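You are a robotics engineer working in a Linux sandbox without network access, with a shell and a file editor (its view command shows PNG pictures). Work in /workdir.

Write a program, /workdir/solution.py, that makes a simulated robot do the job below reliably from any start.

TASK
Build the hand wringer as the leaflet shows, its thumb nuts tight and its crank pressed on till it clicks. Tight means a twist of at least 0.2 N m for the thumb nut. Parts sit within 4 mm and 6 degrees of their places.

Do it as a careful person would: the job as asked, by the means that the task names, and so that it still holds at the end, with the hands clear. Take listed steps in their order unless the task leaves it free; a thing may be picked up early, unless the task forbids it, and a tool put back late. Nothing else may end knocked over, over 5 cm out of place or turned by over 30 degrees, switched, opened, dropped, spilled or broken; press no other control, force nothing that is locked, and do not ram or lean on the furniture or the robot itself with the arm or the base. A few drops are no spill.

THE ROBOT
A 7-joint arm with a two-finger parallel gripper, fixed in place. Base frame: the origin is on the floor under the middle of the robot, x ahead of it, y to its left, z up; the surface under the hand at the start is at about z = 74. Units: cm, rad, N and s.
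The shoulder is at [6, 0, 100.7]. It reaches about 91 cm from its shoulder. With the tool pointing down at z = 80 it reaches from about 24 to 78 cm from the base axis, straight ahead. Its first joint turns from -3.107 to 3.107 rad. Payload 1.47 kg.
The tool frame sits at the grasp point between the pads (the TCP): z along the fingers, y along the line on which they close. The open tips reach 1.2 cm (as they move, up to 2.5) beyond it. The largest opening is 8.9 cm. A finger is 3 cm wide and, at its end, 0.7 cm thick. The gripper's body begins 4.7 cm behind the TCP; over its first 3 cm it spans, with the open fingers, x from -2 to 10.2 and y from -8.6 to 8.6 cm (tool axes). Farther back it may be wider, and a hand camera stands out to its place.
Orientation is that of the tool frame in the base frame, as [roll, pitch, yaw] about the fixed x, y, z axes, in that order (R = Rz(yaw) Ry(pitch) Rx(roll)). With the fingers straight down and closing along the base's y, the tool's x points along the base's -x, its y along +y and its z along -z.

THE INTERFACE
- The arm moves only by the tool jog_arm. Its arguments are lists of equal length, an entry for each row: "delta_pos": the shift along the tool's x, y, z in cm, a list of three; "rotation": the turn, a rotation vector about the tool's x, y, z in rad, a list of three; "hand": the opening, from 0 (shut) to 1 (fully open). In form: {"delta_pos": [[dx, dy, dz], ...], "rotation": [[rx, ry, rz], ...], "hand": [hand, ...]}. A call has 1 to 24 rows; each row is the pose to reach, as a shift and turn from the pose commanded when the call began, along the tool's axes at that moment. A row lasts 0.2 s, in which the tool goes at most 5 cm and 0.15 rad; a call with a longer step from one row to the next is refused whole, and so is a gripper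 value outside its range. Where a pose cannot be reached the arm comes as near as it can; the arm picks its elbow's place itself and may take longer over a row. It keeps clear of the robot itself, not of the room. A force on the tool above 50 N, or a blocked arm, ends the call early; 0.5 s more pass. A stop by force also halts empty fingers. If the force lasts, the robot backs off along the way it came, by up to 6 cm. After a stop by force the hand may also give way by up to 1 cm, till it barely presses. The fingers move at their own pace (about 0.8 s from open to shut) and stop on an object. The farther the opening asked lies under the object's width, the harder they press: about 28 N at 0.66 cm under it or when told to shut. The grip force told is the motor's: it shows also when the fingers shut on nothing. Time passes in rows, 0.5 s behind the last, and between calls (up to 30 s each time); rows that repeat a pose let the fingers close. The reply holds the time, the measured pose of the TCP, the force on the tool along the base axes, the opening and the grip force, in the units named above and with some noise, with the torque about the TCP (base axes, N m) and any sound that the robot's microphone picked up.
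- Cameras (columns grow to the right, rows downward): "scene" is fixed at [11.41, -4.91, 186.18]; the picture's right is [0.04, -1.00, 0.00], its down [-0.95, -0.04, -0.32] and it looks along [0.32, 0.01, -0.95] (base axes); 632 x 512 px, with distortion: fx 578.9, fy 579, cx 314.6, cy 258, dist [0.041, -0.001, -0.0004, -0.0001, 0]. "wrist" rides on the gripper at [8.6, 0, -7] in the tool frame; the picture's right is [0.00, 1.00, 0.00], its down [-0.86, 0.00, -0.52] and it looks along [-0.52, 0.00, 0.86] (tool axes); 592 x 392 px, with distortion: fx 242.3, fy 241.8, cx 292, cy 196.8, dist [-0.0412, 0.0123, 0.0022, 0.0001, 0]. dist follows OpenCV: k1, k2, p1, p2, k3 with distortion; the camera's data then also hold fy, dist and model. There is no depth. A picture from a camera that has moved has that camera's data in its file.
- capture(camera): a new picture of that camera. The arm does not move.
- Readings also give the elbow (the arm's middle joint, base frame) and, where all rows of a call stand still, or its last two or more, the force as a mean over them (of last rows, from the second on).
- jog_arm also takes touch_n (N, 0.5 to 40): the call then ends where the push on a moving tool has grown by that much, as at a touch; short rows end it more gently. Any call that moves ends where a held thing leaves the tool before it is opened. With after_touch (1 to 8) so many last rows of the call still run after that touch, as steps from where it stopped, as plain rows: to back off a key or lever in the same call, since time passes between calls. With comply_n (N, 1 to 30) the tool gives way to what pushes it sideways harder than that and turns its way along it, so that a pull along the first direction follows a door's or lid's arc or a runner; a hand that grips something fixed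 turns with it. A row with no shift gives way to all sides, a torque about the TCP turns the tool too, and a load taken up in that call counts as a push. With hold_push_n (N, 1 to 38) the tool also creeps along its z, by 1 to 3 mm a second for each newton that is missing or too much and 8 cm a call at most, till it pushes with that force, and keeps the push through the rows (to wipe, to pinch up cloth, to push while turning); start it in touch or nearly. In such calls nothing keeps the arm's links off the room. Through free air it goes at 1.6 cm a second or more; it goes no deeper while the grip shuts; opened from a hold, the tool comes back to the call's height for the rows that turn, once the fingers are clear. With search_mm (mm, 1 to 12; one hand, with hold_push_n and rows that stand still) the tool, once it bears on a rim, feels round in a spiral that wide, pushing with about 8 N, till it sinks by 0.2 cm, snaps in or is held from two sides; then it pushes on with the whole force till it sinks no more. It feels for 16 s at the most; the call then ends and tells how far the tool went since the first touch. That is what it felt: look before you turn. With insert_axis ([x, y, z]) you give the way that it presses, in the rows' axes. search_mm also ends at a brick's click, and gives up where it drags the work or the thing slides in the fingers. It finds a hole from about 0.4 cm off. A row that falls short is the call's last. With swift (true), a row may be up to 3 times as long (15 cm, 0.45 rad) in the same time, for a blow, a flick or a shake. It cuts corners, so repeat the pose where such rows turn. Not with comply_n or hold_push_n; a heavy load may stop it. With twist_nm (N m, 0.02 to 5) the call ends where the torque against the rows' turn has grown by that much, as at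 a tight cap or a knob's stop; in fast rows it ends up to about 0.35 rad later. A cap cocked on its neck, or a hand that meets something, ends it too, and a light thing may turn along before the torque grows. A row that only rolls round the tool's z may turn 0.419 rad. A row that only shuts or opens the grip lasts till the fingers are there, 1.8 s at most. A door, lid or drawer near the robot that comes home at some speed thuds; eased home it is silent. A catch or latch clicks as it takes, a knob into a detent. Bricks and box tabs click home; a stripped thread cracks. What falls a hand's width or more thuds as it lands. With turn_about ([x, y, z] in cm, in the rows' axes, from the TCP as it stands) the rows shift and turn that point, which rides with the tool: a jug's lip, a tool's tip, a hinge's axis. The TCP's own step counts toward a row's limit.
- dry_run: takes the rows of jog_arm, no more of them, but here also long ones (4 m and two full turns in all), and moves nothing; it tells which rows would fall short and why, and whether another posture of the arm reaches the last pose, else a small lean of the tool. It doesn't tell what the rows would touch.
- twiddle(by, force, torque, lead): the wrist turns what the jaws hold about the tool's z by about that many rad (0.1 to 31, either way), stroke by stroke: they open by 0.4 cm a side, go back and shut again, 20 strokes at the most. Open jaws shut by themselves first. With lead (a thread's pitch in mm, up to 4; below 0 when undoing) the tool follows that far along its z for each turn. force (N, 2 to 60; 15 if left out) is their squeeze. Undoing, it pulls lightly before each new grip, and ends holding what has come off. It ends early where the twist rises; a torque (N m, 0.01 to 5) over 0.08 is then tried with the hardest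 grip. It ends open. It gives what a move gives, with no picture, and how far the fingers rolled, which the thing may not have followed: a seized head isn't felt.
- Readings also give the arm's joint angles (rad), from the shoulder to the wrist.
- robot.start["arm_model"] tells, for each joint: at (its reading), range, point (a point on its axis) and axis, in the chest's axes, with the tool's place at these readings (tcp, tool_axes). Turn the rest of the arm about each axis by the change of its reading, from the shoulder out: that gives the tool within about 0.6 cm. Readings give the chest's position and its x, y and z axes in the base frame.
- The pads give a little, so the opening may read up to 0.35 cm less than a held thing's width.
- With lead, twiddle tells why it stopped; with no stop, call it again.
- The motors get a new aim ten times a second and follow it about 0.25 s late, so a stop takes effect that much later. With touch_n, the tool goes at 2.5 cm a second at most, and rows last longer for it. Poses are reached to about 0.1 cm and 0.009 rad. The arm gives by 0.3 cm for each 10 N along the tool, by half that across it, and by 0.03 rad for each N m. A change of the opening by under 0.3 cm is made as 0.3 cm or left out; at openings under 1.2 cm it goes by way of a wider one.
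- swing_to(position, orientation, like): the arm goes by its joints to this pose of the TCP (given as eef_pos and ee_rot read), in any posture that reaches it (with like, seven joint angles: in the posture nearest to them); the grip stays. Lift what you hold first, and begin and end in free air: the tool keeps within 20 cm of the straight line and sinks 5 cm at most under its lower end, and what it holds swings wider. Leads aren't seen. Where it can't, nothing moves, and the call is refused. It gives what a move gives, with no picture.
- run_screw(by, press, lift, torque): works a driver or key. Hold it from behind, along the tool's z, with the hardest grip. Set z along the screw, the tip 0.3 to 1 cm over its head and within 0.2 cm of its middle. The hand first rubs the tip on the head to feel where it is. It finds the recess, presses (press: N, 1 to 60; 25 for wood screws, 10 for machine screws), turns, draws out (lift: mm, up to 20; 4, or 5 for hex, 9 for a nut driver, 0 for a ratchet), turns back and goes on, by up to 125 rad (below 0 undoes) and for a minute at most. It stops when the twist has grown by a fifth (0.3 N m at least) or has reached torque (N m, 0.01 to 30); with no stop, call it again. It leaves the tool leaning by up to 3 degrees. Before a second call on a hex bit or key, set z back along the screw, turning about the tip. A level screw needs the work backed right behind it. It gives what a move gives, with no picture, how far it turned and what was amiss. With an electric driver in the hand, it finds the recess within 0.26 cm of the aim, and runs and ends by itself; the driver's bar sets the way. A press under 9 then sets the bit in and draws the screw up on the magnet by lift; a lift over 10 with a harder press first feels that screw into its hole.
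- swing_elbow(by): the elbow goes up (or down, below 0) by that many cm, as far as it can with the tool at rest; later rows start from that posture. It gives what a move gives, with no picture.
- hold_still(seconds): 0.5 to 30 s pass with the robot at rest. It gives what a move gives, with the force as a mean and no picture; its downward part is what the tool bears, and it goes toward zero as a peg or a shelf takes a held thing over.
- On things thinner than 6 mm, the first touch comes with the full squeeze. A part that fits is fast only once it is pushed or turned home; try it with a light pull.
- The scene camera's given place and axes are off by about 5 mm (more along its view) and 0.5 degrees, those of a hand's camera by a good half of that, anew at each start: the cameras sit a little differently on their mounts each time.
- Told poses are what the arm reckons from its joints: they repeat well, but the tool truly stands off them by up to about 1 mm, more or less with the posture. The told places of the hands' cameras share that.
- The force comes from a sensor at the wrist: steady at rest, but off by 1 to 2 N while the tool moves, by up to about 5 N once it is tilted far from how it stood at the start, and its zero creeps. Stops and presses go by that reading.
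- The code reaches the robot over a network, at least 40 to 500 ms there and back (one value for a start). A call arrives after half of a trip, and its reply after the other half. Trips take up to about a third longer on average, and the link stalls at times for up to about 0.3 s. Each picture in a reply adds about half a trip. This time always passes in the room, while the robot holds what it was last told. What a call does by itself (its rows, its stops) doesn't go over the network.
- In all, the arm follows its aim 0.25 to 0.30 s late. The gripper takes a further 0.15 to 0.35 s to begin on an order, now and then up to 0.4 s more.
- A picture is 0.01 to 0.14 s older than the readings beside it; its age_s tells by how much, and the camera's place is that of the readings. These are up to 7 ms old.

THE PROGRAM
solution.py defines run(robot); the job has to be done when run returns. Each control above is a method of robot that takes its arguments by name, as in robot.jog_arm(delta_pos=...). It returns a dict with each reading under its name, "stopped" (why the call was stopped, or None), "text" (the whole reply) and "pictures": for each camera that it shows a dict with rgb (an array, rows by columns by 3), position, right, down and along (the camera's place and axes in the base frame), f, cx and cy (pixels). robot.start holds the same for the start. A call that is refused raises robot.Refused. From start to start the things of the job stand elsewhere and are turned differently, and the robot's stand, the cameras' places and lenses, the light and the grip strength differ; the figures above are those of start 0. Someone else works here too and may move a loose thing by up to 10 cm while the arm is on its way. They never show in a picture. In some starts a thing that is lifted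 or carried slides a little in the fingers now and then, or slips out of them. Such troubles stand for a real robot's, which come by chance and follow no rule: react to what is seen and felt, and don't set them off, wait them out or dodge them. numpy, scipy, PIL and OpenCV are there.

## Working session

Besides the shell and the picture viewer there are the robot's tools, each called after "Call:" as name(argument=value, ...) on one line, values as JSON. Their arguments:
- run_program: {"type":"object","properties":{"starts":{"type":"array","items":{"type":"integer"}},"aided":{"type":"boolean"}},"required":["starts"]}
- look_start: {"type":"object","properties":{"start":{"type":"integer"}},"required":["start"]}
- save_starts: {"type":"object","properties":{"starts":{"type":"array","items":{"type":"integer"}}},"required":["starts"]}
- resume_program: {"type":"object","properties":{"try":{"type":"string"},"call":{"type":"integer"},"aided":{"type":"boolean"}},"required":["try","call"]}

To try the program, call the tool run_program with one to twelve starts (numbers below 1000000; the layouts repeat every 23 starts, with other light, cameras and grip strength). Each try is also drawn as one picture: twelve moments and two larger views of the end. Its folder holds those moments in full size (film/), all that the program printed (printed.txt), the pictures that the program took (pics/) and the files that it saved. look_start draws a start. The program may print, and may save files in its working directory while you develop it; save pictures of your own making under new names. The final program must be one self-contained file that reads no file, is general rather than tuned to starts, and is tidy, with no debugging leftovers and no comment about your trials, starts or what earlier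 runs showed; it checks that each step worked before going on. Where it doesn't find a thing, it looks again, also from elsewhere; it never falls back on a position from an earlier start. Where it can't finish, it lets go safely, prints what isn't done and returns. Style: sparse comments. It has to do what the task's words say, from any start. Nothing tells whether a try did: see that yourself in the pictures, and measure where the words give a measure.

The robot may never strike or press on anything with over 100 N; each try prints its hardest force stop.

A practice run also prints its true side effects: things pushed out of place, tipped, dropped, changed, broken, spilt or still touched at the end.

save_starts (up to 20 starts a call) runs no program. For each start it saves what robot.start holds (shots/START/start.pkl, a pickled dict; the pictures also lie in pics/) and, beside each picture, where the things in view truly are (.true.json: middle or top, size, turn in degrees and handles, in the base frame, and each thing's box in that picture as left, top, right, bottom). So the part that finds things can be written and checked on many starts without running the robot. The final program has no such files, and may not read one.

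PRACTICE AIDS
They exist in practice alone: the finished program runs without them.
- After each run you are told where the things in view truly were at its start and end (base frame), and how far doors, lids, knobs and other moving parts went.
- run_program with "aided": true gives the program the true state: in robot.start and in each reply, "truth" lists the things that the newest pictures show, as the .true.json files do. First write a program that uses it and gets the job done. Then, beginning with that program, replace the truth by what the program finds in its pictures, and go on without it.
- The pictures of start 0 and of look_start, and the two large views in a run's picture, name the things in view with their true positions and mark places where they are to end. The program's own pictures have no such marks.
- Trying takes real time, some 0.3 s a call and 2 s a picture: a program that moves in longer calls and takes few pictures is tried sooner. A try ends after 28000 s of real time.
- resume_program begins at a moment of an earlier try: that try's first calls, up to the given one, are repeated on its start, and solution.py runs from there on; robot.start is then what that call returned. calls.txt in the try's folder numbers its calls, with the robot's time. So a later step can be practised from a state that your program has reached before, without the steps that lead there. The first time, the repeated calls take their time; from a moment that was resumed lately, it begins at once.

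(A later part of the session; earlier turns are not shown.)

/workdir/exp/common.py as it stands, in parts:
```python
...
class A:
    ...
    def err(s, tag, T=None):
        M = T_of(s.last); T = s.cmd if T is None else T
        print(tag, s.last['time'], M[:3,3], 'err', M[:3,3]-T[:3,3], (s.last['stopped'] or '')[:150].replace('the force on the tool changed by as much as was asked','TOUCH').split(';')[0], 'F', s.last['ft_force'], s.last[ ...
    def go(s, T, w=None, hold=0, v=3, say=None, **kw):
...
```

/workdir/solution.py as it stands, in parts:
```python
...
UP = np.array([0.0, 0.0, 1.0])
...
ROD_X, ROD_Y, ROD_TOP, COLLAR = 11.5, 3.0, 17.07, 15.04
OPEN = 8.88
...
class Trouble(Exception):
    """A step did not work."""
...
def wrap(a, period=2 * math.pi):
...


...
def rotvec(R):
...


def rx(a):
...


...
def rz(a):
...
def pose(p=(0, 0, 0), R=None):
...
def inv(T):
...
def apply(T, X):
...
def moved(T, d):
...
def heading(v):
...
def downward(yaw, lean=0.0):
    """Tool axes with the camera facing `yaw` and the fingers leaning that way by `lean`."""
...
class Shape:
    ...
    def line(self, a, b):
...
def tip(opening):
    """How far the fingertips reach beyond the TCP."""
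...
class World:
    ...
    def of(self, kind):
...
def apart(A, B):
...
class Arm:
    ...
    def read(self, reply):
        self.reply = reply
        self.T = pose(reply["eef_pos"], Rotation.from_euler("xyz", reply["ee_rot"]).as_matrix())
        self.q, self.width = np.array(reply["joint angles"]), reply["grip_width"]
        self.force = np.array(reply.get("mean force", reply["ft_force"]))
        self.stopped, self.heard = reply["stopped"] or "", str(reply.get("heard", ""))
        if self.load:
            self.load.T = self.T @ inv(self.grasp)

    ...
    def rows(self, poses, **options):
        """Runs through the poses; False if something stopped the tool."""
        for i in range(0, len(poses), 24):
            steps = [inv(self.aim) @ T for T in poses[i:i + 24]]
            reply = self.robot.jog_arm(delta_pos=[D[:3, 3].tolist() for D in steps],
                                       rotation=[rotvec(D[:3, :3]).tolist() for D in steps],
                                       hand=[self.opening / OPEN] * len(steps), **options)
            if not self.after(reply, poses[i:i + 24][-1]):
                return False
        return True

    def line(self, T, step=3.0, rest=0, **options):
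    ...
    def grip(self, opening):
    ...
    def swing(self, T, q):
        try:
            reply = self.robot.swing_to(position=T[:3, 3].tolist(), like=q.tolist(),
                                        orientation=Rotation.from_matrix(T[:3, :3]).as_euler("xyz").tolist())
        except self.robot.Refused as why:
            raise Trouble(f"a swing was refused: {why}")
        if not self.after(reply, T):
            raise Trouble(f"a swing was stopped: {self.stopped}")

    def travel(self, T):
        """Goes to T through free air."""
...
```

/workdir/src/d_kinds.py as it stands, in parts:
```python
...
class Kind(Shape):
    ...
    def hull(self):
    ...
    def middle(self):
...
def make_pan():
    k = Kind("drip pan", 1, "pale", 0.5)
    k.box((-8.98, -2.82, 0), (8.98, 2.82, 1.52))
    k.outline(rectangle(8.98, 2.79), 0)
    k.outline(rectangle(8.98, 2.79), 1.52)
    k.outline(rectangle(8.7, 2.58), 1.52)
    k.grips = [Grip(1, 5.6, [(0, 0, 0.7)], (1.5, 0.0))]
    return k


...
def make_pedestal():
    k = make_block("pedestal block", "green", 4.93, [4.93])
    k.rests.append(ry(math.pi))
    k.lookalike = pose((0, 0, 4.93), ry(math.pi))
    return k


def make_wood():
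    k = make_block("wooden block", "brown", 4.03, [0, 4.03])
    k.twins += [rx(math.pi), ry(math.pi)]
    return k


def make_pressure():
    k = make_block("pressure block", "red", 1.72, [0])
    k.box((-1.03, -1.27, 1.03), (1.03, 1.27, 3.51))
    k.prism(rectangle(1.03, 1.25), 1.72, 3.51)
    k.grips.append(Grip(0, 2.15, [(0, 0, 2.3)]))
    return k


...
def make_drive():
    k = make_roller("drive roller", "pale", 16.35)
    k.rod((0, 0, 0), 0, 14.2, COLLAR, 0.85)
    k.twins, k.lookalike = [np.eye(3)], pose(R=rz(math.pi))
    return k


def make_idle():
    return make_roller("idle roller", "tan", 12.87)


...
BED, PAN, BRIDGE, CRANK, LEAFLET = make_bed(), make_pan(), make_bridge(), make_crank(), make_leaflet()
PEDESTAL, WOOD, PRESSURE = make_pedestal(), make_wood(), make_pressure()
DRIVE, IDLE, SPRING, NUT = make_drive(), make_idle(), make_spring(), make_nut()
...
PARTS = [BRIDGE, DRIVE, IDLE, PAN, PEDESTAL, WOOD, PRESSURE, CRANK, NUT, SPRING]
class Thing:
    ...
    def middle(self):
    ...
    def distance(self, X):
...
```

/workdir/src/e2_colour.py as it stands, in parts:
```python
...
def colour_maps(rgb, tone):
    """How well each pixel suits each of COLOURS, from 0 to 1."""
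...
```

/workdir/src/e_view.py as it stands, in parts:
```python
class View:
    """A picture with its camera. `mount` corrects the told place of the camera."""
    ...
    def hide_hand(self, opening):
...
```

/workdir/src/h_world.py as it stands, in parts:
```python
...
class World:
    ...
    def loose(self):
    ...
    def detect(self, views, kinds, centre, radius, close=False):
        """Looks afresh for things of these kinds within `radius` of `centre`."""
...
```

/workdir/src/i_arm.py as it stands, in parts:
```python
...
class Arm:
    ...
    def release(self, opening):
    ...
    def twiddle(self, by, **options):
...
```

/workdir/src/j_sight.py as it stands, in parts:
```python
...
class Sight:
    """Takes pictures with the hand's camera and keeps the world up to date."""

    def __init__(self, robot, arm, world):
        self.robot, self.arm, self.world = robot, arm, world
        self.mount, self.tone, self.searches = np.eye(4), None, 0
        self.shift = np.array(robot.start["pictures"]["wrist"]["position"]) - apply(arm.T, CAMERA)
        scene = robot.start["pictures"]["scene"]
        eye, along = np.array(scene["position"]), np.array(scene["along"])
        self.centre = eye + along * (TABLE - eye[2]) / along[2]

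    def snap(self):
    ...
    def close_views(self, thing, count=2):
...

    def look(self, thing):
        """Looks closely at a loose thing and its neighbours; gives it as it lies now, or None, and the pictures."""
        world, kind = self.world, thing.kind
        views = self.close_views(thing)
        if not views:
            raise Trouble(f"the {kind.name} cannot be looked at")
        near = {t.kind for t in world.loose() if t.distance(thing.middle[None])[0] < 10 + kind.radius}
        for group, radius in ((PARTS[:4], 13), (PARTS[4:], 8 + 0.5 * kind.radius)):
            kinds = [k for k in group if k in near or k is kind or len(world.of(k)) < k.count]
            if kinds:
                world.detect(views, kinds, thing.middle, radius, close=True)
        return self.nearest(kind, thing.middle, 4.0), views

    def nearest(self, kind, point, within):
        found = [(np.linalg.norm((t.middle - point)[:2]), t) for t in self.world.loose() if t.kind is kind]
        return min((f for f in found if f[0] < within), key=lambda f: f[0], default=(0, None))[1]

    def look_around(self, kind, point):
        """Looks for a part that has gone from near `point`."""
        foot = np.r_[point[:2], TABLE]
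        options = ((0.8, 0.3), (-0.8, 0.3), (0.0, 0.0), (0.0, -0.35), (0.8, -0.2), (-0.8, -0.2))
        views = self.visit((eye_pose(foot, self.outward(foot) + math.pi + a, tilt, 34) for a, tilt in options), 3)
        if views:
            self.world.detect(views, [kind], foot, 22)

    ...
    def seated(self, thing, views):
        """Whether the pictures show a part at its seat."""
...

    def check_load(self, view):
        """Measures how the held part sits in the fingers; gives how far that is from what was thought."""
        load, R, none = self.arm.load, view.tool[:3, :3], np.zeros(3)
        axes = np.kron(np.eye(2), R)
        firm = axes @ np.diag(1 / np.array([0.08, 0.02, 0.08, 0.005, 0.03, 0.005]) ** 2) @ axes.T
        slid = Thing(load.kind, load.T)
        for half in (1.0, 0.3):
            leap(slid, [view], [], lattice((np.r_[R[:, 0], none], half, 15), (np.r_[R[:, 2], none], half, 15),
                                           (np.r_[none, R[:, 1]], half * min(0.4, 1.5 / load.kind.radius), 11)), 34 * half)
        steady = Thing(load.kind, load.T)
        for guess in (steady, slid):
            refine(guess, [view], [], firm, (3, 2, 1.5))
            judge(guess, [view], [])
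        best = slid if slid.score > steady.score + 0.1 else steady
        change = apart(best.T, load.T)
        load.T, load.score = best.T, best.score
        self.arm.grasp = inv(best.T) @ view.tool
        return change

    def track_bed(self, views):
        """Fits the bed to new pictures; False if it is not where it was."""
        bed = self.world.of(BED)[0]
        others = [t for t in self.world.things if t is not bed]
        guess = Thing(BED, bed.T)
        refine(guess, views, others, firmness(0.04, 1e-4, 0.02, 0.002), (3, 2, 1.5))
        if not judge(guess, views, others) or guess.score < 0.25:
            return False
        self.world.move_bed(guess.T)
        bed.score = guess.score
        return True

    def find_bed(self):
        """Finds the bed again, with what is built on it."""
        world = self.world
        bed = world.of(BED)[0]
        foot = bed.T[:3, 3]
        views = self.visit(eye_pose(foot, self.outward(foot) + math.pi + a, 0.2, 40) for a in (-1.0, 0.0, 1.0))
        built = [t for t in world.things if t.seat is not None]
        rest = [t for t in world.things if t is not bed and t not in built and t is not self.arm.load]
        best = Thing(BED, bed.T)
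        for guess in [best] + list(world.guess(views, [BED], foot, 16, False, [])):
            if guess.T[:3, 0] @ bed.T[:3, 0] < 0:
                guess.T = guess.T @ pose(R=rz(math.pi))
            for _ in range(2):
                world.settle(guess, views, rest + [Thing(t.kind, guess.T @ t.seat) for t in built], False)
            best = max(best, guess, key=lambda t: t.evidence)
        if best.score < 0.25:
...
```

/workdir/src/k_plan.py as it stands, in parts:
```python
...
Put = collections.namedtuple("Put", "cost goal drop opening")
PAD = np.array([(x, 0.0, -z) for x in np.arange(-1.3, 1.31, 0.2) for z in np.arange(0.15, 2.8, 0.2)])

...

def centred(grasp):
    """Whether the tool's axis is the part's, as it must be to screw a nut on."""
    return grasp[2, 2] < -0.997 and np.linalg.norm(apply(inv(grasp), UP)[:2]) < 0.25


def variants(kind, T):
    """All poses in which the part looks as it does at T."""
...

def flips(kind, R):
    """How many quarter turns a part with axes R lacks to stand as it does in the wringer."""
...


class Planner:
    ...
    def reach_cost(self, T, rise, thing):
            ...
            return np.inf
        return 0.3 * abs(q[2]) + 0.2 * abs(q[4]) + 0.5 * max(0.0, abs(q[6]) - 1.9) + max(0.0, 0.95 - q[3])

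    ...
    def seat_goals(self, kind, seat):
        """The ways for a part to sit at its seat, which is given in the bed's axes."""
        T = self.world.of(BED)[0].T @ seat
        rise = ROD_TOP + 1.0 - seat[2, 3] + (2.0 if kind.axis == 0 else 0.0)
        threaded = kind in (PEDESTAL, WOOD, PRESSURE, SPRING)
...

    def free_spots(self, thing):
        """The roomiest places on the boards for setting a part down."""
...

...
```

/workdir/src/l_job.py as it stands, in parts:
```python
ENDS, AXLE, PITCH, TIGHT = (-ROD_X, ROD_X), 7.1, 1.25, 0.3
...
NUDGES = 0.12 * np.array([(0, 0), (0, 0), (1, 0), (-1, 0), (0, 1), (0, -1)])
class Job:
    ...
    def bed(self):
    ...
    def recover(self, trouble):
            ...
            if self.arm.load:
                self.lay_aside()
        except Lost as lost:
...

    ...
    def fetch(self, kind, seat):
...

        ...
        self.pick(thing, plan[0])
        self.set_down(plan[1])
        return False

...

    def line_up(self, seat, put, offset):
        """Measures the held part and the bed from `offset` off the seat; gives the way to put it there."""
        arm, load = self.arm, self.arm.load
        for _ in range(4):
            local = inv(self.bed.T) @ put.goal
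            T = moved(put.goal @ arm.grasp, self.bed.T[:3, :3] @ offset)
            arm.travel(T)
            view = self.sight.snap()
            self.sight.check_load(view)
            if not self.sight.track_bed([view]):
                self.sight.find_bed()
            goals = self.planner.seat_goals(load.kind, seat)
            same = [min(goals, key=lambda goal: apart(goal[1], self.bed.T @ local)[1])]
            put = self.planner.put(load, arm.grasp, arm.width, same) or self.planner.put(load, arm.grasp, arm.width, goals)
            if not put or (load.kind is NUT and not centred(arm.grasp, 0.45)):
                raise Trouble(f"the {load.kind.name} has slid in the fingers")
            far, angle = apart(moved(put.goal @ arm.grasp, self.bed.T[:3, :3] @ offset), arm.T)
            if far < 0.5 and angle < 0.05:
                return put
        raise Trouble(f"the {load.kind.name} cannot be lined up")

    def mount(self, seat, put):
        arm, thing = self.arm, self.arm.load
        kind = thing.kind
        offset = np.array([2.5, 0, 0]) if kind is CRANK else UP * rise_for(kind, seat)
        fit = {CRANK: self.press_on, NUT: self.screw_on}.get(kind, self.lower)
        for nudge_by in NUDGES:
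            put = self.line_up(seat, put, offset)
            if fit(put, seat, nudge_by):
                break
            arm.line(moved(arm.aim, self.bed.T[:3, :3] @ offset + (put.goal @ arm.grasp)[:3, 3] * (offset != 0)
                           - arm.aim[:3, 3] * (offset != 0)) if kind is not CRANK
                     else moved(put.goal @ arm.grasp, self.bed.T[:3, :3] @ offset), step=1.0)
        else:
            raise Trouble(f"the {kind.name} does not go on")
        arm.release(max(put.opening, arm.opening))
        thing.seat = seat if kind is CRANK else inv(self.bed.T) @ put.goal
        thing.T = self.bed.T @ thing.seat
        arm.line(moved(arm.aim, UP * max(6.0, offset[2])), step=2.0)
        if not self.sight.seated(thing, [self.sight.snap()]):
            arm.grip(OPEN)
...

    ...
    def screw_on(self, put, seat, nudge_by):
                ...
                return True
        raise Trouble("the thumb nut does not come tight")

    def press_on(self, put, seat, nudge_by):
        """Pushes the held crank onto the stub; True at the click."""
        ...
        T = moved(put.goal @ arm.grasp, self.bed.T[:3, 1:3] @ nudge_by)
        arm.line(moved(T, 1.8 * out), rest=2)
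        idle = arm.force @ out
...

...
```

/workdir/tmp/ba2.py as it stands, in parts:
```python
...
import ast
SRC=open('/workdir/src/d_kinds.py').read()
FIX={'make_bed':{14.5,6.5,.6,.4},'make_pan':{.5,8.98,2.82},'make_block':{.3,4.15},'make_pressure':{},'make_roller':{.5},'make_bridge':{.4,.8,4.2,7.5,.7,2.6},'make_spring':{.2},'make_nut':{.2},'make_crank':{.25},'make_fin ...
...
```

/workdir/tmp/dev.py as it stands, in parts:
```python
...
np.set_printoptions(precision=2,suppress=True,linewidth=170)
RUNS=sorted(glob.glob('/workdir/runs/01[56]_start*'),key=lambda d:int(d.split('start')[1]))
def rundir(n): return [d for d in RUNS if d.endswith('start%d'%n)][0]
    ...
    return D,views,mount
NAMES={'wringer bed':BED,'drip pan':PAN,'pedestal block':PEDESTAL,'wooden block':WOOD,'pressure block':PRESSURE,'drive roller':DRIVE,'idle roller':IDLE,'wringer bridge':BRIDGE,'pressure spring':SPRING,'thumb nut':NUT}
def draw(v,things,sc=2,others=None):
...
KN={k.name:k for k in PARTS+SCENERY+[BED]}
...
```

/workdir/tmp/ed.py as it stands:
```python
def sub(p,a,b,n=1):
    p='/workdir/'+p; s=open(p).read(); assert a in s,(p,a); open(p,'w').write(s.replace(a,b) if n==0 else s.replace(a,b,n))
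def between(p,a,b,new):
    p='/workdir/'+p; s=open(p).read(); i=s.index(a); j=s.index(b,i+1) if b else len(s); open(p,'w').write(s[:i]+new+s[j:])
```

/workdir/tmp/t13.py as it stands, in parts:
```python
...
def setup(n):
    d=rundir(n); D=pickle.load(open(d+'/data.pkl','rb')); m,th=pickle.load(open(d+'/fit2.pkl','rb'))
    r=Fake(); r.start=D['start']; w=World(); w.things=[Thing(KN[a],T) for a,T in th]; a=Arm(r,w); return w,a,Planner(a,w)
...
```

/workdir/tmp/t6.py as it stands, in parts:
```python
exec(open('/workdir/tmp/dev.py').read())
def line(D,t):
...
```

```bash
cd /workdir; cat > /tmp/e1.py <<'EOF'
exec(open('/workdir/tmp/ed.py').read())
sub('src/k_plan.py','''def centred(grasp):''','''def centred(grasp, slack=0.25):''')
sub('src/k_plan.py','''[:2]) < 0.25''','''[:2]) < slack''')
sub('src/k_plan.py','''def flips(kind, R):''','''def rise_for(kind, seat):
    """How far over its seat a part is clear of the rods."""
    return 4.0 if kind is CRANK else ROD_TOP + 1.0 - seat[2, 3] - kind.hull[:, 2].min()


def flips(kind, R):''')
sub('src/k_plan.py','''PAD = np''','''THREADED = (PEDESTAL, WOOD, PRESSURE, SPRING, BRIDGE)
PAD = np''')
between('src/k_plan.py','''        rise = ROD_TOP + 1.0 - seat''','''    def free_spots''','''        rise = rise_for(kind, seat)
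        drops = [d for d in (0, 0.4, 0.8, 1.5, 2.5, 4.5) if d == 0 or (kind in THREADED and d < rise - 2.5)]
        poses = [T @ pose(R=rx(a)) for a in (1.57, -1.57, 1.25, -1.25)] if kind is CRANK else variants(kind, T)
        return [(0.0, V, drops, rise) for V in poses]

''')
sub('src/k_plan.py','''0.5 * max(0.0, abs(q[6]) - 1.9)''','''0.15 * abs(q[6]) + 0.4 * max(0.0, abs(q[6]) - 1.9)''')
sub('src/k_plan.py','''        return 0.3 * abs(q[2]) + 0.2 * abs(q[4]) + 0.15 * abs(q[6]) + 0.4 * max(0.0, abs(q[6]) - 1.9) + max(0.0, 0.95 - q[3])''',
'''        return np.abs(q) @ [0, 0, 0.3, 0, 0.2, 0, 0.15] + 0.4 * max(0.0, abs(q[6]) - 1.9) + max(0.0, 0.95 - q[3])''')
sub('src/d_kinds.py','''[(0, 0, 0.7)], (1.5, 0.0))''','''[(0, 0, 0.7)], (0.0, 1.5))''')
between('src/j_sight.py','    def look(self','    def nearest','''    def look(self, thing):
        """Looks closely at a loose thing and its neighbours; gives it as it lies now, or None."""
        world, kind = self.world, thing.kind
        views = self.close_views(thing)
        near = {t.kind for t in world.loose() if t.distance(thing.middle[None])[0] < 10 + kind.radius}
        for group, radius in ((PARTS[:4], 13), (PARTS[4:], 8 + 0.5 * kind.radius)):
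            kinds = [k for k in group if k in near or k is kind or len(world.of(k)) < k.count]
            if kinds and views:
                world.detect(views, kinds, thing.middle, radius, close=True)
        if thing in world.things:
            world.things.remove(thing)
        return self.nearest(kind, thing.middle, 4.0)

''')
between('src/l_job.py','    def line_up(','    def press_on','''    def line_up(self, seat, put, offset):
        """Measures the held part and the bed from `offset` off the seat; gives the way to put it there."""
        arm, load = self.arm, self.arm.load
        for _ in range(4):
            arm.travel(moved(put.goal @ arm.grasp, self.bed.T[:3, :3] @ offset))
            local = inv(self.bed.T) @ put.goal
            view = self.sight.snap()
            self.sight.check_load(view)
            if not self.sight.track_bed([view]):
                self.sight.find_bed()
            goals = self.planner.seat_goals(load.kind, seat)
            same = min(goals, key=lambda goal: apart(goal[1], self.bed.T @ local)[1])
            put = (self.planner.put(load, arm.grasp, arm.width, [same])
                   or self.planner.put(load, arm.grasp, arm.width, goals))
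            if not put or (load.kind is NUT and not centred(arm.grasp, 0.45)):
                raise Trouble(f"the {load.kind.name} has slid in the fingers")
            far, angle = apart(moved(put.goal @ arm.grasp, self.bed.T[:3, :3] @ offset), arm.T)
            if far < 0.5 and angle < 0.05:
                return put
        raise Trouble(f"the {load.kind.name} cannot be lined up")

    def mount(self, seat, put):
        arm, thing = self.arm, self.arm.load
        kind, rise = thing.kind, rise_for(thing.kind, seat)
        offset, across = (np.array([2.5, 0, 0]), [1, 2]) if kind is CRANK else (rise * UP, [0, 1])
        fit = {CRANK: self.press_on, NUT: self.screw_on}.get(kind, self.lower)
        for shift in NUDGES:
            put = self.line_up(seat, put, offset)
            T = moved(put.goal @ arm.grasp, self.bed.T[:3, across] @ shift)
            if fit(T, put, ROD_TOP - seat[2, 3]):
                break
            back = self.bed.T[:3, :3] @ offset
            arm.line(moved(arm.aim, back * (1 - (arm.aim - T)[:3, 3] @ back / (back @ back))), step=1.0)
        else:
            raise Trouble(f"the {kind.name} does not go on")
        arm.release(put.opening)
        thing.seat = seat if kind is CRANK else inv(self.bed.T) @ put.goal
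        thing.T = self.bed.T @ thing.seat
        arm.line(moved(arm.aim, UP * max(6.0, rise)), step=2.0)
        if not self.sight.seated(thing, [self.sight.snap()]):
            arm.grip(OPEN)
            self.sight.seated(thing, self.sight.close_views(thing))

    def lower(self, T, put, meet):
        """Lowers the held part to the tool pose T; `meet` is how far over that it meets the rods."""
        arm = self.arm
        legs = [(0.8, 1.0, 8), (-0.3, 0.12, 5)]
        if arm.load.kind in THREADED:
            arm.line(moved(T, UP * (meet + 0.4)), rest=2)
            legs.insert(0, (meet - 0.7, 0.12, 5))
        for height, step, force in legs:
            height = max(height, put.drop or height)
            if height < (arm.aim - T)[2, 3] - 0.05 and not arm.line(moved(T, UP * height), step=step, touch_n=force):
                break
        return (arm.T - T)[2, 3] < put.drop + 0.2

    def screw_on(self, T, put, meet):
        """Starts the held nut on its rod and turns it till it is tight; False if the thread does not take."""
        arm = self.arm
        axis = pose((T @ inv(arm.grasp))[:3, 3])
        arm.line(moved(T, UP * (meet + 0.4)), rest=2)
        arm.line(moved(T, UP * (meet - 0.6)), step=0.06, touch_n=3)
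        arm.rows([axis @ pose(-UP * 0.1 * PITCH * a / (2 * math.pi), rz(-a)) @ inv(axis) @ arm.aim
                  for a in np.arange(0.1, 1.55, 0.1)] + [])
        here = arm.aim
        if arm.line(moved(here, 0.4 * UP), step=0.05, touch_n=3):
            arm.line(moved(here, -0.2 * UP), step=0.06, touch_n=3)
        else:
            arm.line(here)
        arm.release(put.opening)
        arm.line(pose([*axis[:2, 3], here[2, 3]], downward(heading(-T[:3, 0]))))
        for _ in range(6):
            arm.twiddle(31, torque=TIGHT, lead=PITCH)
            if "rose to the torque" in arm.stopped:
                return True
        raise Trouble("the thumb nut does not come tight")

''')
between('src/l_job.py','    def press_on','        arm.line(moved(T, 1.8 * out)','''    def press_on(self, T, put, meet):
        """Pushes the held crank onto the stub; True at the click."""
        arm, out = self.arm, self.bed.T[:3, 0]
''')
sub('src/l_job.py',''' + [])''',''')''')
EOF
python3 /tmp/e1.py
cat > tmp/wrap.py <<'EOF'


import pickle, time, sys, traceback
np.set_printoptions(precision=2, suppress=True, linewidth=200)
_LOG = open('log.txt', 'w'); _S = dict(depth=0, job=None, pics=0, truth=[], calls=0); _SNAPS = []
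_NAMES = {'wringer bed': BED, 'drip pan': PAN, 'pedestal block': PEDESTAL, 'wooden block': WOOD, 'pressure block': PRESSURE, 'drive roller': DRIVE, 'idle roller': IDLE, 'wringer bridge': BRIDGE, 'pressure spring': SPRING, 'thumb nut': NUT}
def L(*a): print(' ' * _S['depth'] + ' '.join(str(x) for x in a), file=_LOG, flush=True)
def _short(s): return (s or '').replace('the force on the tool changed by as much as was asked', 'TOUCH').replace('stopped in row', 'row')[:170]
def _tilt(T): return math.degrees(math.acos(np.clip(T[2, 2], -1, 1)))
def _terr(t):
    c = [(np.linalg.norm(np.array(s['centre']) - t.middle), s) for s in _S['truth'] if _NAMES.get(s['name']) is t.kind or (t.kind is CRANK and 'crank' in s['name'])]
    if not c: return ''
    d, s = min(c, key=lambda x: x[0])
    return 'terr %s tilt %.1f' % (t.middle - np.array(s['centre']), s['tilt'])
def _d(t): return '%s %s yaw %.1f tilt %.1f s%.2f %s' % (t.kind.name, t.middle, math.degrees(heading(t.T[:3, 0])), _tilt(t.T), t.score, _terr(t))
class _Rec:
    def __init__(s, r): s.r = r; s.start = r.start; s.Refused = r.Refused
    def __getattr__(s, n):
        def f(**k):
            _S['calls'] += 1
            r = getattr(s.r, n)(**k)
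            if n == 'capture':
                _S['truth'] = r.get('truth', []); _S['pics'] += 1; _S['pic'] = {a: b for a, b in r['pictures'][k['camera']].items() if a != 'rgb'}
            else:
                o = {a: b for a, b in k.items() if a not in ('delta_pos', 'rotation', 'hand', 'position', 'orientation', 'like')}
                L('.%d' % _S['calls'], n[:5], len(k.get('hand', '')) or '', np.array(k['delta_pos'][-1]) if 'delta_pos' in k else '', o or '', 't%.0f' % r['time'], r['eef_pos'], 'F', r.get('mean force', r['ft_force']), r['moment'], 'w', r['grip_width'], r.get('heard', ''), _short(r['stopped']), *[(a, r[a]) for a in ('fingers rolled', 'strokes') if a in r])
            return r
        return f
def _hook(cls, name, pre=None, post=None):
    f = getattr(cls, name)
    def g(self, *a, **k):
        t0 = time.process_time(); m = pre(self, *a, **k) if pre else None; _S['depth'] += 1
        try: r = f(self, *a, **k)
        except Trouble as e:
            _S['depth'] -= 1
            if not getattr(e, 'told', 0): L('!!', name, type(e).__name__, e); e.told = 1
            raise
        _S['depth'] -= 1
        if post: L(name, post(self, r, m, *a, **k), 'cpu%.0f' % (time.process_time() - t0))
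        return r
    setattr(cls, name, g)
def _state(job):
    w, a, s = job.world, job.arm, job.sight
    return dict(things=[(t.kind.name, t.T, t.score, t.seat, t is a.load) for t in w.things], dropped=w.dropped, mount=s.mount.copy(), tone=s.tone, shift=s.shift, width=a.width, grasp=a.grasp, reply={k: v for k, v in a.reply.items() if k != 'pictures'}, todo=len(job.todo), call=_S['calls'])
def _snap(self, r, m):
    _SNAPS.append(dict(_state(_S['job']), n=_S['pics'], pic=_S['pic'], truth=_S['truth'], by=sys._getframe(2).f_code.co_name)); return '#%d' % _S['pics']
_hook(Sight, 'snap', None, _snap)
_hook(Sight, 'survey', None, lambda s, r, m: 'mount %s %s\n' % (s.mount[:3, 3], np.degrees(rotvec(s.mount[:3, :3]))) + '\n'.join('   ' + _d(t) for t in s.world.things))
_hook(Sight, 'look', lambda s, t: L('look at', _d(t)), lambda s, r, m, t: r and _d(r))
for _n in ('search', 'look_around', 'find_bed'): _hook(Sight, _n, lambda s, *a, _n=_n: L('>', _n, a[:1] and getattr(a[0], 'name', '')), lambda s, r, m, *a: [(t.kind.name[:4], t.middle.round(1).tolist(), round(t.score, 2)) for t in s.world.loose() if a and (t.kind is a[0] or (isinstance(a[0], list) and t.kind in a[0]))])
_judge = judge
def judge(thing, views, others):
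    r = _judge(thing, views, others); _S['judged'] = (thing, r); return r
def _last(T):
    g, ok = _S['judged']; return 'seen %s s%.2f d%s a%s' % (ok, g.score, apply(g.T, g.kind.middle) - apply(T, g.kind.middle), np.degrees(rotvec(g.T[:3, :3] @ T[:3, :3].T)))
_hook(Sight, 'confirm', lambda s, t: t.T, lambda s, r, m, t: '%s %s %s' % (r, _last(m), _terr(t)))
_hook(Sight, 'seated', lambda s, t, v: t.T, lambda s, r, m, t, v: '%s %s %s' % (r, _last(m), _terr(t)))
_hook(Sight, 'track_bed', lambda s, v: s.world.of(BED)[0].T, lambda s, r, m, v: '%s %s' % (r, _last(m)))
_hook(Sight, 'check_load', lambda s, v: s.arm.grasp, lambda s, r, m, v: 's%.2f d%s a%s %s' % (s.arm.load.score, apply(inv(s.arm.grasp), s.arm.load.kind.middle) - apply(inv(m), s.arm.load.kind.middle), np.degrees(rotvec(s.arm.grasp[:3, :3].T @ m[:3, :3])), _terr(s.arm.load)))
def _plan(s, p, m, t, *a, **k):
    if not p: return 'NONE'
    take, put = p; ln = lambda T: math.degrees(math.acos(np.clip(-T[2, 2], -1, 1))) * np.sign(-T[2, 0] + 1e-9)
    return '%.1f+%.1f w%.1f/%.1f/%.1f l%.0f/%.0f p%s drop %.1f' % (take.cost, put.cost, take.width, take.opening, put.opening, ln(t.T @ take.grasp), ln(put.goal @ take.grasp), apply(take.grasp, (0, 0, tip(take.width))).round(1), put.drop)
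_hook(Planner, 'plan', None, _plan)
_hook(Job, 'step', lambda s, k, seat: L('STEP', k.name, seat[:3, 3], 'call', _S['calls']), lambda s, r, m, k, seat: 'done')
for _n in ('pick', 'set_down', 'mount', 'recover', 'lay_aside'): _hook(Job, _n, lambda s, *a, _n=_n: L('>', _n))
for _n in ('lower', 'screw_on', 'press_on'): _hook(Job, _n, lambda s, T, *a: L('> to', T[:3, 3]), lambda s, r, m, T, *a: '%s left %s' % (r, (s.arm.T - T)[:3, 3]))
_init = Job.__init__
def _init2(self, robot): _init(self, robot); _S['job'] = self
Job.__init__ = _init2
_run = run
def run(robot):
    t0 = time.time()
    try: _run(_Rec(robot))
    except Exception: L(traceback.format_exc()); print(traceback.format_exc()[-500:])
    st = {k: v for k, v in robot.start.items() if k != 'pictures'}
    pickle.dump(dict(snaps=_SNAPS, start=st, end=_state(_S['job'])), open('data.pkl', 'wb'))
    L('END real %.0f cpu %.0f' % (time.time() - t0, time.process_time()))
EOF
cat > tmp/mk.sh <<'EOF'
cd /workdir; if [ "$1" = final ]; then cat src/*.py > solution.py; else cat src/*.py tmp/wrap.py > solution.py; fi; python3 -c "import runpy; runpy.run_path('solution.py')" && echo ok; rm -f log.txt; python3 -m pyflakes solution.py 2>/dev/null | head
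EOF
bash tmp/mk.sh; export OMP_NUM_THREADS=1 OPENBLAS_NUM_THREADS=1; time python3 tmp/t13.py 94; python3 -c "
import pickle;D=pickle.load(open('runs/015_start94/data.pkl','rb'));print(D['start']['arm_model']['range']);print(D['start']['arm_model']['axis'][-1],D['start']['arm_model']['tool_axes'])"
```

```text
ok
== 94
drip pan t0 1.4+0.2 w5.6/6.3 l-0/-0 p[0.  0.  0.7] 0.3s
al block t0 1.3+1.1 w2.2/3.6 l30/30 p[ 0.  -2.6  3.6] 4.1s
al block t0 1.5+0.8 w2.2/3.6 l-30/-30 p[0.  2.6 2.5] 8.3s
e roller t0 0.4+0.2 w4.0/5.4 l-0/-0 p[ 0. -0. -1.] 0.3s
en block t90 2.8+1.3 w8.2/8.9 l-30/60 p[0. 0. 2.] 9.5s
en block t0 0.6+0.0 w2.2/3.6 l-0/-0 p[0.  0.  3.3] 2.0s
e roller t0 0.3+0.2 w4.0/5.4 l0/-0 p[ 1.5  0.  -1. ] 0.3s
re block t0 0.5+0.4 w2.1/3.5 l12/12 p[0.  0.  2.3] drop 0.4 2.3s
re block t0 0.6+0.4 w2.1/3.5 l12/12 p[0.  0.  2.3] drop 0.4 1.3s
spring t0 0.7+0.6 w1.5/2.9 l-0/0 p[ 0.5 -0.   0.7] 16.0s
spring t0 1.2+0.7 w1.5/2.9 l-0/0 p[ 0.5 -0.   0.7] 13.2s
spring t90 2.7+3.3 w1.5/2.2 l30/-60 p[-0.3  0.   2.2] drop 1.5 1.0s
spring t0 0.8+0.6 w1.5/2.9 l-0/0 p[-0.4  0.4  0.7] 12.3s
bridge t0 0.3+0.2 w1.4/2.8 l-0/-0 p[0.  0.  1.5] 0.3s
humb nut t0 0.7+0.1 w2.6/4.0 l0/0 p[0.  0.  0.5] 0.9s
humb nut t0 0.8+0.2 w2.6/4.0 l0/-0 p[0.  0.  0.5] 0.9s
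humb nut t0 0.7+0.1 w2.6/4.0 l0/-0 p[0.  0.  0.5] 1.2s
humb nut t0 0.7+0.1 w2.6/4.0 l0/0 p[0.  0.  0.5] 0.9s
crank 1.5+0.3 w6.7/8.1 l12/12 p[ 2.1 -0.5 -2.3] 0.1s
crank 1.5+0.3 w6.7/8.1 l12/12 p[ 2.1 -0.5 -2.3] 0.1s
[[-3.05433, 3.05433], [-2.02458, 2.05949], [-3.05433, 3.05433], [-0.05236, 3.15905], [-3.05433, 3.05433], [-1.65806, 3.10669], [-3.05433, 3.05433]]
[-0.0004, 0.0012, -1.0] [[-1.0, 0.001, 0.0004], [0.001, 1.0, 0.0012], [-0.0004, 0.0012, -1.0]]
real	1m15.767s
user	1m15.588s
sys	0m0.044s
```

Call:
run_program(starts=[230,233,236], aided=true)

```text
start 230: the program ran to its end; ended at 526 s after 256 calls; force stops 0; side effects: none; picture: runs/017_start230/film.png
truly, at the start (base frame, cm): wringer bed middle [47.5, -1.3, 82.5], turned 135.0 degrees; drip pan middle [46.8, 34.7, 75.7], turned 1.0 degrees; pedestal block middle [35.0, -28.8, 77.4], turned -2.0 degrees; wooden block middle [40.5, -28.8, 76.9], turned -2.0 degrees; pressure block middle [46.0, -28.8, 76.7], turned -2.0 degrees; pedestal block middle [35.0, -41.2, 77.4], turned 2.0 degrees; wooden block middle [40.5, -41.2, 76.9], turned 2.0 degrees; pressure block middle [46.0, -41.2, 76.7], turned 2.0 degrees; drive roller middle [47.3, 21.2, 76.9], turned -89.0 degrees; idle roller middle [47.0, 28.1, 76.9], turned -89.0 degrees; wringer bridge middle [46.6, 42.7, 76.2], turned 1.0 degrees; pressure spring middle [30.7, -19.9, 75.2], turned 59.0 degrees; pressure spring middle [52.8, -38.4, 76.1], turned -160.0 degrees; pressure spring middle [51.2, -34.6, 76.1], turned 170.0 degrees; pressure spring middle [52.1, -51.3, 75.2], turned -67.0 degrees; thumb nut middle [49.6, -19.6, 74.8], turned -103.0 degrees
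truly, at the end (base frame, cm): wringer bed middle [47.5, -1.3, 82.5], turned 135.0 degrees; drip pan middle [61.2, -44.0, 75.7], turned 6.0 degrees; pedestal block middle [35.0, -28.8, 77.4], turned -2.0 degrees; wooden block middle [40.5, -28.8, 76.9], turned -2.0 degrees; pressure block middle [46.0, -28.8, 76.7], turned -2.0 degrees; pedestal block middle [35.0, -41.2, 77.4], turned 2.0 degrees; wooden block middle [40.5, -41.2, 76.9], turned 2.0 degrees; pressure block middle [46.0, -41.2, 76.7], turned 2.0 degrees; drive roller middle [47.3, 21.2, 76.9], turned -89.0 degrees; idle roller middle [47.0, 28.1, 76.9], turned -89.0 degrees; wringer bridge middle [46.6, 42.7, 76.2], turned 1.0 degrees; pressure spring middle [30.7, -19.9, 75.2], turned 59.0 degrees; pressure spring middle [52.8, -38.4, 76.1], turned -160.0 degrees; pressure spring middle [51.2, -34.6, 76.1], turned 170.0 degrees; pressure spring middle [52.1, -51.3, 75.2], turned -67.0 degrees; thumb nut middle [49.6, -19.6, 74.8], turned -103.0 degrees
Not done (the bed is not to be seen): drip pan, pedestal block, pedestal block, drive roller, wooden block, wooden block, idle roller, pressure block, pressure block, spring, spring, spring, spring, bridge, thumb nut, thumb nut, thumb nut, thumb nut, crank

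start 233: the program ran to its end; ended at 69 s after 39 calls; force stops 0; side effects: wr pan is still touched; picture: runs/017_start233/film.png
truly, at the start (base frame, cm): wringer bed middle [48.2, 8.2, 82.5], turned -95.0 degrees; drip pan middle [47.0, 42.8, 75.7], turned -1.0 degrees; pedestal block middle [35.0, -18.8, 77.4], turned -2.0 degrees; wooden block middle [40.5, -18.8, 76.9], turned -2.0 degrees; pressure block middle [46.0, -18.8, 76.7], turned -2.0 degrees; pedestal block middle [33.6, -32.8, 77.4], turned 177.0 degrees; wooden block middle [40.5, -31.2, 76.9], turned 2.0 degrees; pressure block middle [46.0, -31.2, 76.7], turned 2.0 degrees; drive roller middle [46.9, 29.2, 76.9], turned -91.0 degrees; idle roller middle [46.9, 36.2, 76.9], turned -91.0 degrees; wringer bridge middle [47.1, 50.8, 76.2], turned -1.0 degrees; pressure spring middle [54.9, -15.4, 76.1], turned -61.0 degrees; pressure spring middle [49.6, -23.8, 76.1], turned 141.0 degrees; pressure spring middle [53.2, -31.6, 76.1], turned 109.0 degrees; pressure spring middle [39.9, -40.9, 75.2], turned 163.0 degrees; thumb nut middle [46.1, -11.1, 75.0], turned -151.0 degrees
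truly, at the end (base frame, cm): wringer bed middle [48.2, 8.2, 82.5], turned -95.0 degrees; drip pan middle [47.9, 7.4, 102.0], turned 68.0 degrees; pedestal block middle [35.0, -18.8, 77.4], turned -2.0 degrees; wooden block middle [40.5, -18.8, 76.9], turned -2.0 degrees; pressure block middle [46.0, -18.8, 76.7], turned -2.0 degrees; pedestal block middle [33.6, -32.8, 77.4], turned 177.0 degrees; wooden block middle [40.5, -31.2, 76.9], turned 2.0 degrees; pressure block middle [46.0, -31.2, 76.7], turned 2.0 degrees; drive roller middle [46.9, 29.2, 76.9], turned -91.0 degrees; idle roller middle [46.9, 36.2, 76.9], turned -91.0 degrees; wringer bridge middle [47.1, 50.8, 76.2], turned -1.0 degrees; pressure spring middle [54.9, -15.4, 76.1], turned -61.0 degrees; pressure spring middle [49.6, -23.8, 76.1], turned 141.0 degrees; pressure spring middle [53.2, -31.6, 76.1], turned 109.0 degrees; pressure spring middle [39.9, -40.9, 75.2], turned 163.0 degrees; thumb nut middle [46.1, -11.1, 75.0], turned -151.0 degrees
g
    try: r = f(self, *a, **k)
             ~^^^^^^^^^^^^^^^
  File "solution.py", line 1770, in lay_aside
    put = self.planner.put(arm.load, arm.grasp, arm.width, self.planner.rest_goals(arm.load))
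  File "solution.py", line 1535, in put
    P = np.array([goal[1] for goal in goals]) @ grasp
        ~~~~~~~~~~~~~~~~~~~~~~~~~~~~~~~~~~~~~~^~~~~~~
ValueError: matmul: Input operand 1 has a mismatch in its core dimension 0, with gufunc signature (n?,k),(k,m?)->(n?,m?) (size 4 is different from 0)

start 236: the program ran to its end; ended at 74 s after 42 calls; force stops 0; side effects: wr pan is still touched; picture: runs/017_start236/film.png
truly, at the start (base frame, cm): wringer bed middle [43.3, 36.6, 82.5], turned -143.0 degrees; drip pan middle [18.7, 64.7, 75.7], turned 45.0 degrees; pedestal block middle [74.8, 4.5, 76.5], turned 141.0 degrees; wooden block middle [52.6, 8.2, 76.9], turned -32.0 degrees; pressure block middle [60.0, 19.2, 76.7], turned 43.0 degrees; pedestal block middle [61.0, 2.7, 77.4], turned 47.0 degrees; wooden block middle [63.9, 8.9, 76.9], turned 44.0 degrees; pressure block middle [68.7, 10.5, 76.7], turned 47.0 degrees; drive roller middle [28.5, 55.2, 76.9], turned -45.0 degrees; idle roller middle [23.4, 60.0, 76.9], turned -45.0 degrees; wringer bridge middle [13.1, 70.4, 76.2], turned 45.0 degrees; pressure spring middle [54.1, 26.5, 75.2], turned 170.0 degrees; pressure spring middle [67.0, 18.8, 76.1], turned -79.0 degrees; pressure spring middle [70.1, 16.9, 76.1], turned -45.0 degrees; pressure spring middle [77.1, 12.5, 76.1], turned -79.0 degrees; thumb nut middle [62.6, 29.0, 75.7], turned -169.0 degrees
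truly, at the end (base frame, cm): wringer bed middle [43.3, 36.6, 82.5], turned -143.0 degrees; drip pan middle [43.6, 35.6, 102.3], turned 102.0 degrees; pedestal block middle [74.8, 4.5, 76.5], turned 141.0 degrees; wooden block middle [52.6, 8.2, 76.9], turned -32.0 degrees; pressure block middle [60.0, 19.2, 76.7], turned 43.0 degrees; pedestal block middle [61.0, 2.7, 77.4], turned 47.0 degrees; wooden block middle [63.9, 8.9, 76.9], turned 44.0 degrees; pressure block middle [68.7, 10.5, 76.7], turned 47.0 degrees; drive roller middle [28.5, 55.2, 76.9], turned -45.0 degrees; idle roller middle [23.4, 60.0, 76.9], turned -45.0 degrees; wringer bridge middle [13.1, 70.4, 76.2], turned 45.0 degrees; pressure spring middle [54.1, 26.5, 75.2], turned 170.0 degrees; pressure spring middle [67.0, 18.8, 76.1], turned -79.0 degrees; pressure spring middle [70.1, 16.9, 76.1], turned -45.0 degrees; pressure spring middle [77.1, 12.5, 76.1], turned -79.0 degrees; thumb nut middle [62.6, 29.0, 75.7], turned -169.0 degrees
g
    try: r = f(self, *a, **k)
             ~^^^^^^^^^^^^^^^
  File "solution.py", line 1770, in lay_aside
    put = self.planner.put(arm.load, arm.grasp, arm.width, self.planner.rest_goals(arm.load))
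  File "solution.py", line 1535, in put
    P = np.array([goal[1] for goal in goals]) @ grasp
        ~~~~~~~~~~~~~~~~~~~~~~~~~~~~~~~~~~~~~~^~~~~~~
ValueError: matmul: Input operand 1 has a mismatch in its core dimension 0, with gufunc signature (n?,k),(k,m?)->(n?,m?) (size 4 is different from 0)
```

```bash
cd /workdir; sed -n 1,200p runs/017_start233/log.txt | cut -c1-200 | grep -v '^ *\.[0-9]* swing' | head -90; ls runs/017_start233/pics | head -30
```

```text
 snap #1 cpu0
 snap #2 cpu0
 snap #3 cpu0
 snap #4 cpu0
 snap #5 cpu0
 snap #7 cpu0
 snap #8 cpu0
 snap #9 cpu0
survey mount [-0.15 -0.2   0.15] [-0.2  -0.21 -0.16]
   leaflet [75.91  7.   86.97] yaw 1.1 tilt 30.1 s0.62 
   bed [48.17  8.26 82.48] yaw 84.6 tilt 0.0 s0.66 terr [-0.03  0.06 -0.02] tilt 0.0
   parts board [ 48.96 -24.99  74.81] yaw -0.1 tilt 0.0 s0.48 
   roller board [47.03 40.81 74.31] yaw -0.7 tilt 0.1 s0.48 
   bridge [47.   50.78 76.23] yaw -0.9 tilt 0.0 s0.81 terr [-0.1  -0.02  0.03] tilt 0.0
   drive roller [46.77 29.2  76.89] yaw -0.8 tilt 0.0 s0.65 terr [-0.13  0.   -0.01] tilt 90.0
   drip pan [46.9  42.77 75.64] yaw 179.2 tilt 0.0 s0.67 terr [-0.1  -0.03 -0.06] tilt 0.0
   idle roller [46.85 36.19 76.9 ] yaw 179.2 tilt 0.1 s0.43 terr [-0.05 -0.01  0.  ] tilt 90.0
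   pressure block [ 45.96 -18.77  76.69] yaw 177.8 tilt 0.0 s0.65 terr [-0.04  0.03 -0.01] tilt 0.0
   wooden block [ 40.45 -31.18  76.89] yaw 1.7 tilt 0.1 s0.74 terr [-0.05  0.02 -0.01] tilt 0.0
   pressure block [ 45.99 -31.15  76.67] yaw 1.8 tilt 0.0 s0.62 terr [-0.01  0.05 -0.03] tilt 0.0
   wooden block [ 40.44 -18.78  76.91] yaw -1.8 tilt 0.1 s0.64 terr [-0.06 12.42  0.01] tilt 0.0
   pedestal block [ 33.55 -32.77  77.34] yaw 176.8 tilt 0.2 s0.71 terr [-0.05  0.03 -0.06] tilt 0.0
   pedestal block [ 34.94 -18.78  77.34] yaw -1.9 tilt 0.2 s0.68 terr [-0.06  0.02 -0.06] tilt 0.0
   crank [ 62.04 -25.18  75.97] yaw -89.5 tilt 90.0 s0.53 
   thumb nut [ 56.72 -21.73  75.7 ] yaw -0.0 tilt 0.0 s0.65 terr [-0.08  0.07 -0.  ] tilt 0.0
   thumb nut [ 56.74 -27.57  75.66] yaw -0.0 tilt 0.0 s0.73 terr [-0.06 -5.77 -0.04] tilt 0.0
   thumb nut [ 55.26 -36.8   75.72] yaw -0.0 tilt 0.0 s0.73 terr [ -1.54 -15.     0.02] tilt 0.0
   spring [ 54.82 -15.43  76.04] yaw 0.0 tilt 0.0 s0.45 terr [-0.08 -0.03 -0.06] tilt 0.0
   spring [ 53.13 -31.49  76.03] yaw 0.0 tilt 0.0 s0.53 terr [-0.07  0.11 -0.07] tilt 0.0
   spring [ 49.55 -23.75  75.98] yaw 0.0 tilt 0.0 s0.50 terr [-0.05  0.05 -0.12] tilt 0.0
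   spring [ 39.83 -40.77  75.12] yaw -0.0 tilt 0.0 s0.56 terr [-0.07  0.13 -0.08] tilt 0.0
   thumb nut [ 46.09 -11.18  75.12] yaw 92.4 tilt 26.9 s0.62 terr [-0.01 -0.08  0.12] tilt 14.0
   thumb nut [ 55.28 -37.05  74.79] yaw 180.0 tilt 180.0 s0.28 terr [ -1.52 -15.25  -0.91] tilt 0.0
   spring [ 26.57 -13.75  74.71] yaw -88.3 tilt 90.0 s0.30 terr [-23.03  10.05  -1.39] tilt 0.0
   spring [ 26.61 -33.56  74.71] yaw 91.8 tilt 90.0 s0.31 terr [-13.29   7.34  -0.49] tilt 0.0 cpu18
plan 1.6+0.2 w6.7/8.1/8.1 l12/12 p[ 2.1 -0.5 -2.3] drop 0.0 cpu0
plan 1.6+0.3 w6.7/8.1/8.1 l12/12 p[ 2.1 -0.5 -2.3] drop 0.0 cpu0
STEP drip pan [0.  0.  2.1] call 18
 look at drip pan [46.9  42.77 75.64] yaw 179.2 tilt 0.0 s0.67 terr [-0.1  -0.03 -0.06] tilt 0.0
  snap #10 cpu0
  snap #11 cpu0
 look drip pan [46.93 42.78 75.61] yaw 179.3 tilt 0.0 s0.71 terr [-0.07 -0.02 -0.09] tilt 0.0 cpu2
 plan 1.6+0.3 w5.6/6.3/7.0 l0/0 p[0.  0.  0.7] drop 0.0 cpu0
 > pick
  .23 jog_a 3 [0. 0. 0.]  t49 [47.02, 42.77, 90.08] F [0.09, -0.01, 0.06] [0.05, -0.02, 0.01] w 6.28  
  .24 jog_a 3 [-0.83 -0.01  7.33]  t50 [46.9, 42.8, 82.64] F [0.0, 0.0, -0.3] [-0.01, 0.0, 0.0] w 6.28  
   snap #12 cpu0
  confirm True seen True s0.63 d[-0.02  0.04 -0.02] a[-0.08  0.32 -0.04] terr [-0.08  0.02 -0.1 ] tilt 0.0 cpu0
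  .26 jog_a 5 [-0.   -0.04  4.42] {'touch_n': 5} t52 [46.92, 42.82, 78.29] F [0.0, 0.1, 0.1] [-0.01, -0.01, 0.0] w 6.28  
  .27 jog_a 4 [ 0.  -0.   0.6] {'touch_n': 5} t54 [46.92, 42.8, 77.65] F [0.1, 0.2, 0.0] [-0.03, 0.02, 0.0] w 6.28  
  .28 jog_a 3 [0. 0. 0.]  t55 [46.98, 42.79, 77.67] F [0.0, 0.01, 0.08] [0.01, 0.02, 0.01] w 5.59  
  .29 jog_a 4 [-0.03  0.01 -5.  ]  t57 [46.94, 42.77, 82.71] F [-0.3, 0.1, -0.3] [-0.02, -0.04, 0.0] w 5.59  
 > mount
  .30 jog_a 6 [ -0.09   0.02 -15.  ]  t59 [46.9, 42.76, 97.68] F [0.1, 0.0, -0.7] [0.02, 0.01, 0.01] w 5.59  
  .32 jog_a 1 [0.01 0.   2.87]  t62 [48.13, 8.18, 94.85] F [0.1, 0.0, -0.8] [0.0, 0.02, 0.0] w 5.59  
  snap #13 cpu0
  check_load s0.70 d[-0.23  0.    0.58] a[-0.04 -0.03 -0.05] terr [ 0.03  0.28 -0.25] tilt 0.0 cpu0
  track_bed False seen False s0.00 d[ 0.01 -0.   -0.  ] a[0.   0.   0.04] cpu0
  > find_bed ()
   .34 jog_a 8 [-1.25  1.34 -9.42]  t64 [46.92, 9.54, 104.29] F [-0.1, -0.3, -0.8] [0.03, -0.05, 0.05] w 5.59  
   snap #14 cpu0
   snap #15 cpu0
   snap #16 cpu0
  !! find_bed Trouble the bed is not to be seen
 > recover
  > lay_aside
   Traceback (most recent call last):
  File "solution.py", line 1674, in step
    if self.fetch(kind, seat):
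       ~~~~~~~~~~^^^^^^^^^^^^
  File "solution.py", line 1723, in fetch
    self.mount(seat, plan[1])
    ~~~~~~~~~~^^^^^^^^^^^^^^^
  File "solution.py", line 1914, in g
    try: r = f(self, *a, **k)
             ~^^^^^^^^^^^^^^^
  File "solution.py", line 1802, in mount
    put = self.line_up(seat, put, offset)
  File "solution.py", line 1784, in line_up
    self.sight.find_bed()
    ~~~~~~~~~~~~~~~~~~~^^
  File "solution.py", line 1914, in g
    try: r = f(self, *a, **k)
             ~^^^^^^^^^^^^^^^
  File "solution.py", line 1422, in find_bed
    raise Trouble("the bed is not to be seen")
<run_path>.Trouble: the bed is not to be seen

During handling of the above exception, another exception occurred:

000_scene.json
000_scene.png
000_wrist.json
000_wrist.png
003_wrist.json
003_wrist.png
006_wrist.json
006_wrist.png
008_wrist.json
008_wrist.png
010_wrist.json
010_wrist.png
012_wrist.json
012_wrist.png
013_scene.json
013_scene.png
016_wrist.json
016_wrist.png
018_wrist.json
018_wrist.png
021_wrist.json
021_wrist.png
024_wrist.json
024_wrist.png
026_wrist.json
026_wrist.png
030_wrist.json
030_wrist.png
040_wrist.json
040_wrist.png
```

```bash
cd /workdir; cat > tmp/rp.py <<'EOF'
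exec(open('/workdir/tmp/dev.py').read())
class Fake:
    class Refused(Exception): pass
def rdir(n): return sorted(glob.glob('/workdir/runs/*_start%d'%n))[-1] if isinstance(n,int) else '/workdir/runs/'+n
_D={}
def data(n):
    if n not in _D: _D[n]=pickle.load(open(rdir(n)+'/data.pkl','rb'))
    return _D[n]
def snap_of(n,k): return [s for s in data(n)['snaps'] if s['n']==k][0]
def view_at(n,k,mount=None,tone=None):
    s=snap_of(n,k); e=data(n)['end']
    v=View(dict(s['pic'],rgb=cv2.imread('%s/pics/%03d_wrist.png'%(rdir(n),s['call']))[:,:,::-1]),e['mount'].copy() if mount is None else mount,s['shift'])
    v.hide_hand(s['width']); v.colours=colour_maps(v.rgb,e['tone']); return v
def state(n,k):
    s=snap_of(n,k) if k else data(n)['end']; r=Fake(); r.start=dict(data(n)['start']); r.start.update(s['reply'])
    r.start['pictures']={c:json.load(open('%s/pics/000_%s.json'%(rdir(n),c))) for c in ('wrist','scene')}
    job=Job(r); w,a,g=job.world,job.arm,job.sight; w.dropped=s['dropped']
    for name,T,score,seat,held in s['things']:
        t=Thing(KN[name],T); t.score,t.seat=score,seat; w.things.append(t)
        if held: a.load,a.grasp=t,s['grasp']
    g.mount,g.tone,g.shift=s['mount'].copy(),s['tone'],s['shift']; job.todo=STEPS[len(STEPS)-s['todo']:]
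    return job
def show(items,out='/workdir/tmp/o.png',sc=1,cols=2,lines=True):
    ims=[]
    for n,k in items:
        j=state(n,k); im=draw(view_at(n,k),j.world.things if lines else [],sc); cv2.putText(im,'%s #%d'%(n,k),(4,14),0,.5,(0,255,255),1); ims.append(im)
    grid(ims,out,cols)
def grid(ims,out='/workdir/tmp/o.png',cols=2):
    while len(ims)%cols: ims.append(0*ims[0])
    cv2.imwrite(out,np.vstack([np.hstack(ims[i:i+cols]) for i in range(0,len(ims),cols)]))
EOF
export OMP_NUM_THREADS=1 OPENBLAS_NUM_THREADS=1; python3 -c "
exec(open('tmp/rp.py').read())
show([(233,12),(233,13),(233,14),(230,13)])"
```

```text
[ WARN:0@0.264] global loadsave.cpp:275 findDecoder imread_('/workdir/runs/017_start233/pics/025_wrist.png'): can't open/read file: check file path/integrity
Traceback (most recent call last):
  File "<string>", line 3, in <module>
    show([(233,12),(233,13),(233,14),(230,13)])
    ~~~~^^^^^^^^^^^^^^^^^^^^^^^^^^^^^^^^^^^^^^^
  File "<string>", line 26, in show
  File "<string>", line 12, in view_at
TypeError: 'NoneType' object is not subscriptable
```

View /workdir/tmp/o.png

```text
The path /workdir/tmp/o.png does not exist. Please provide a valid path.
```

```bash
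cd /workdir; python3 - <<'EOF'
exec(open('/workdir/tmp/ed.py').read())
sub('tmp/rp.py',"""cv2.imread('%s/pics/%03d_wrist.png'%(rdir(n),s['call']))""","""cv2.imread(pics(n)[k+1])""")
sub('tmp/rp.py',"""def snap_of""","""def pics(n): return sorted(glob.glob(rdir(n)+'/pics/*.png'),key=lambda f:(int(os.path.basename(f).split('_')[0]),f))
def snap_of""")
EOF
export OMP_NUM_THREADS=1 OPENBLAS_NUM_THREADS=1; python3 -c "
exec(open('tmp/rp.py').read())
show([(233,12),(233,13),(233,14),(230,13)])"; ls runs/017_start230/pics/*.png | wc -l; grep -c 'snap #' runs/017_start230/log.txt
```

```text
75
72
```

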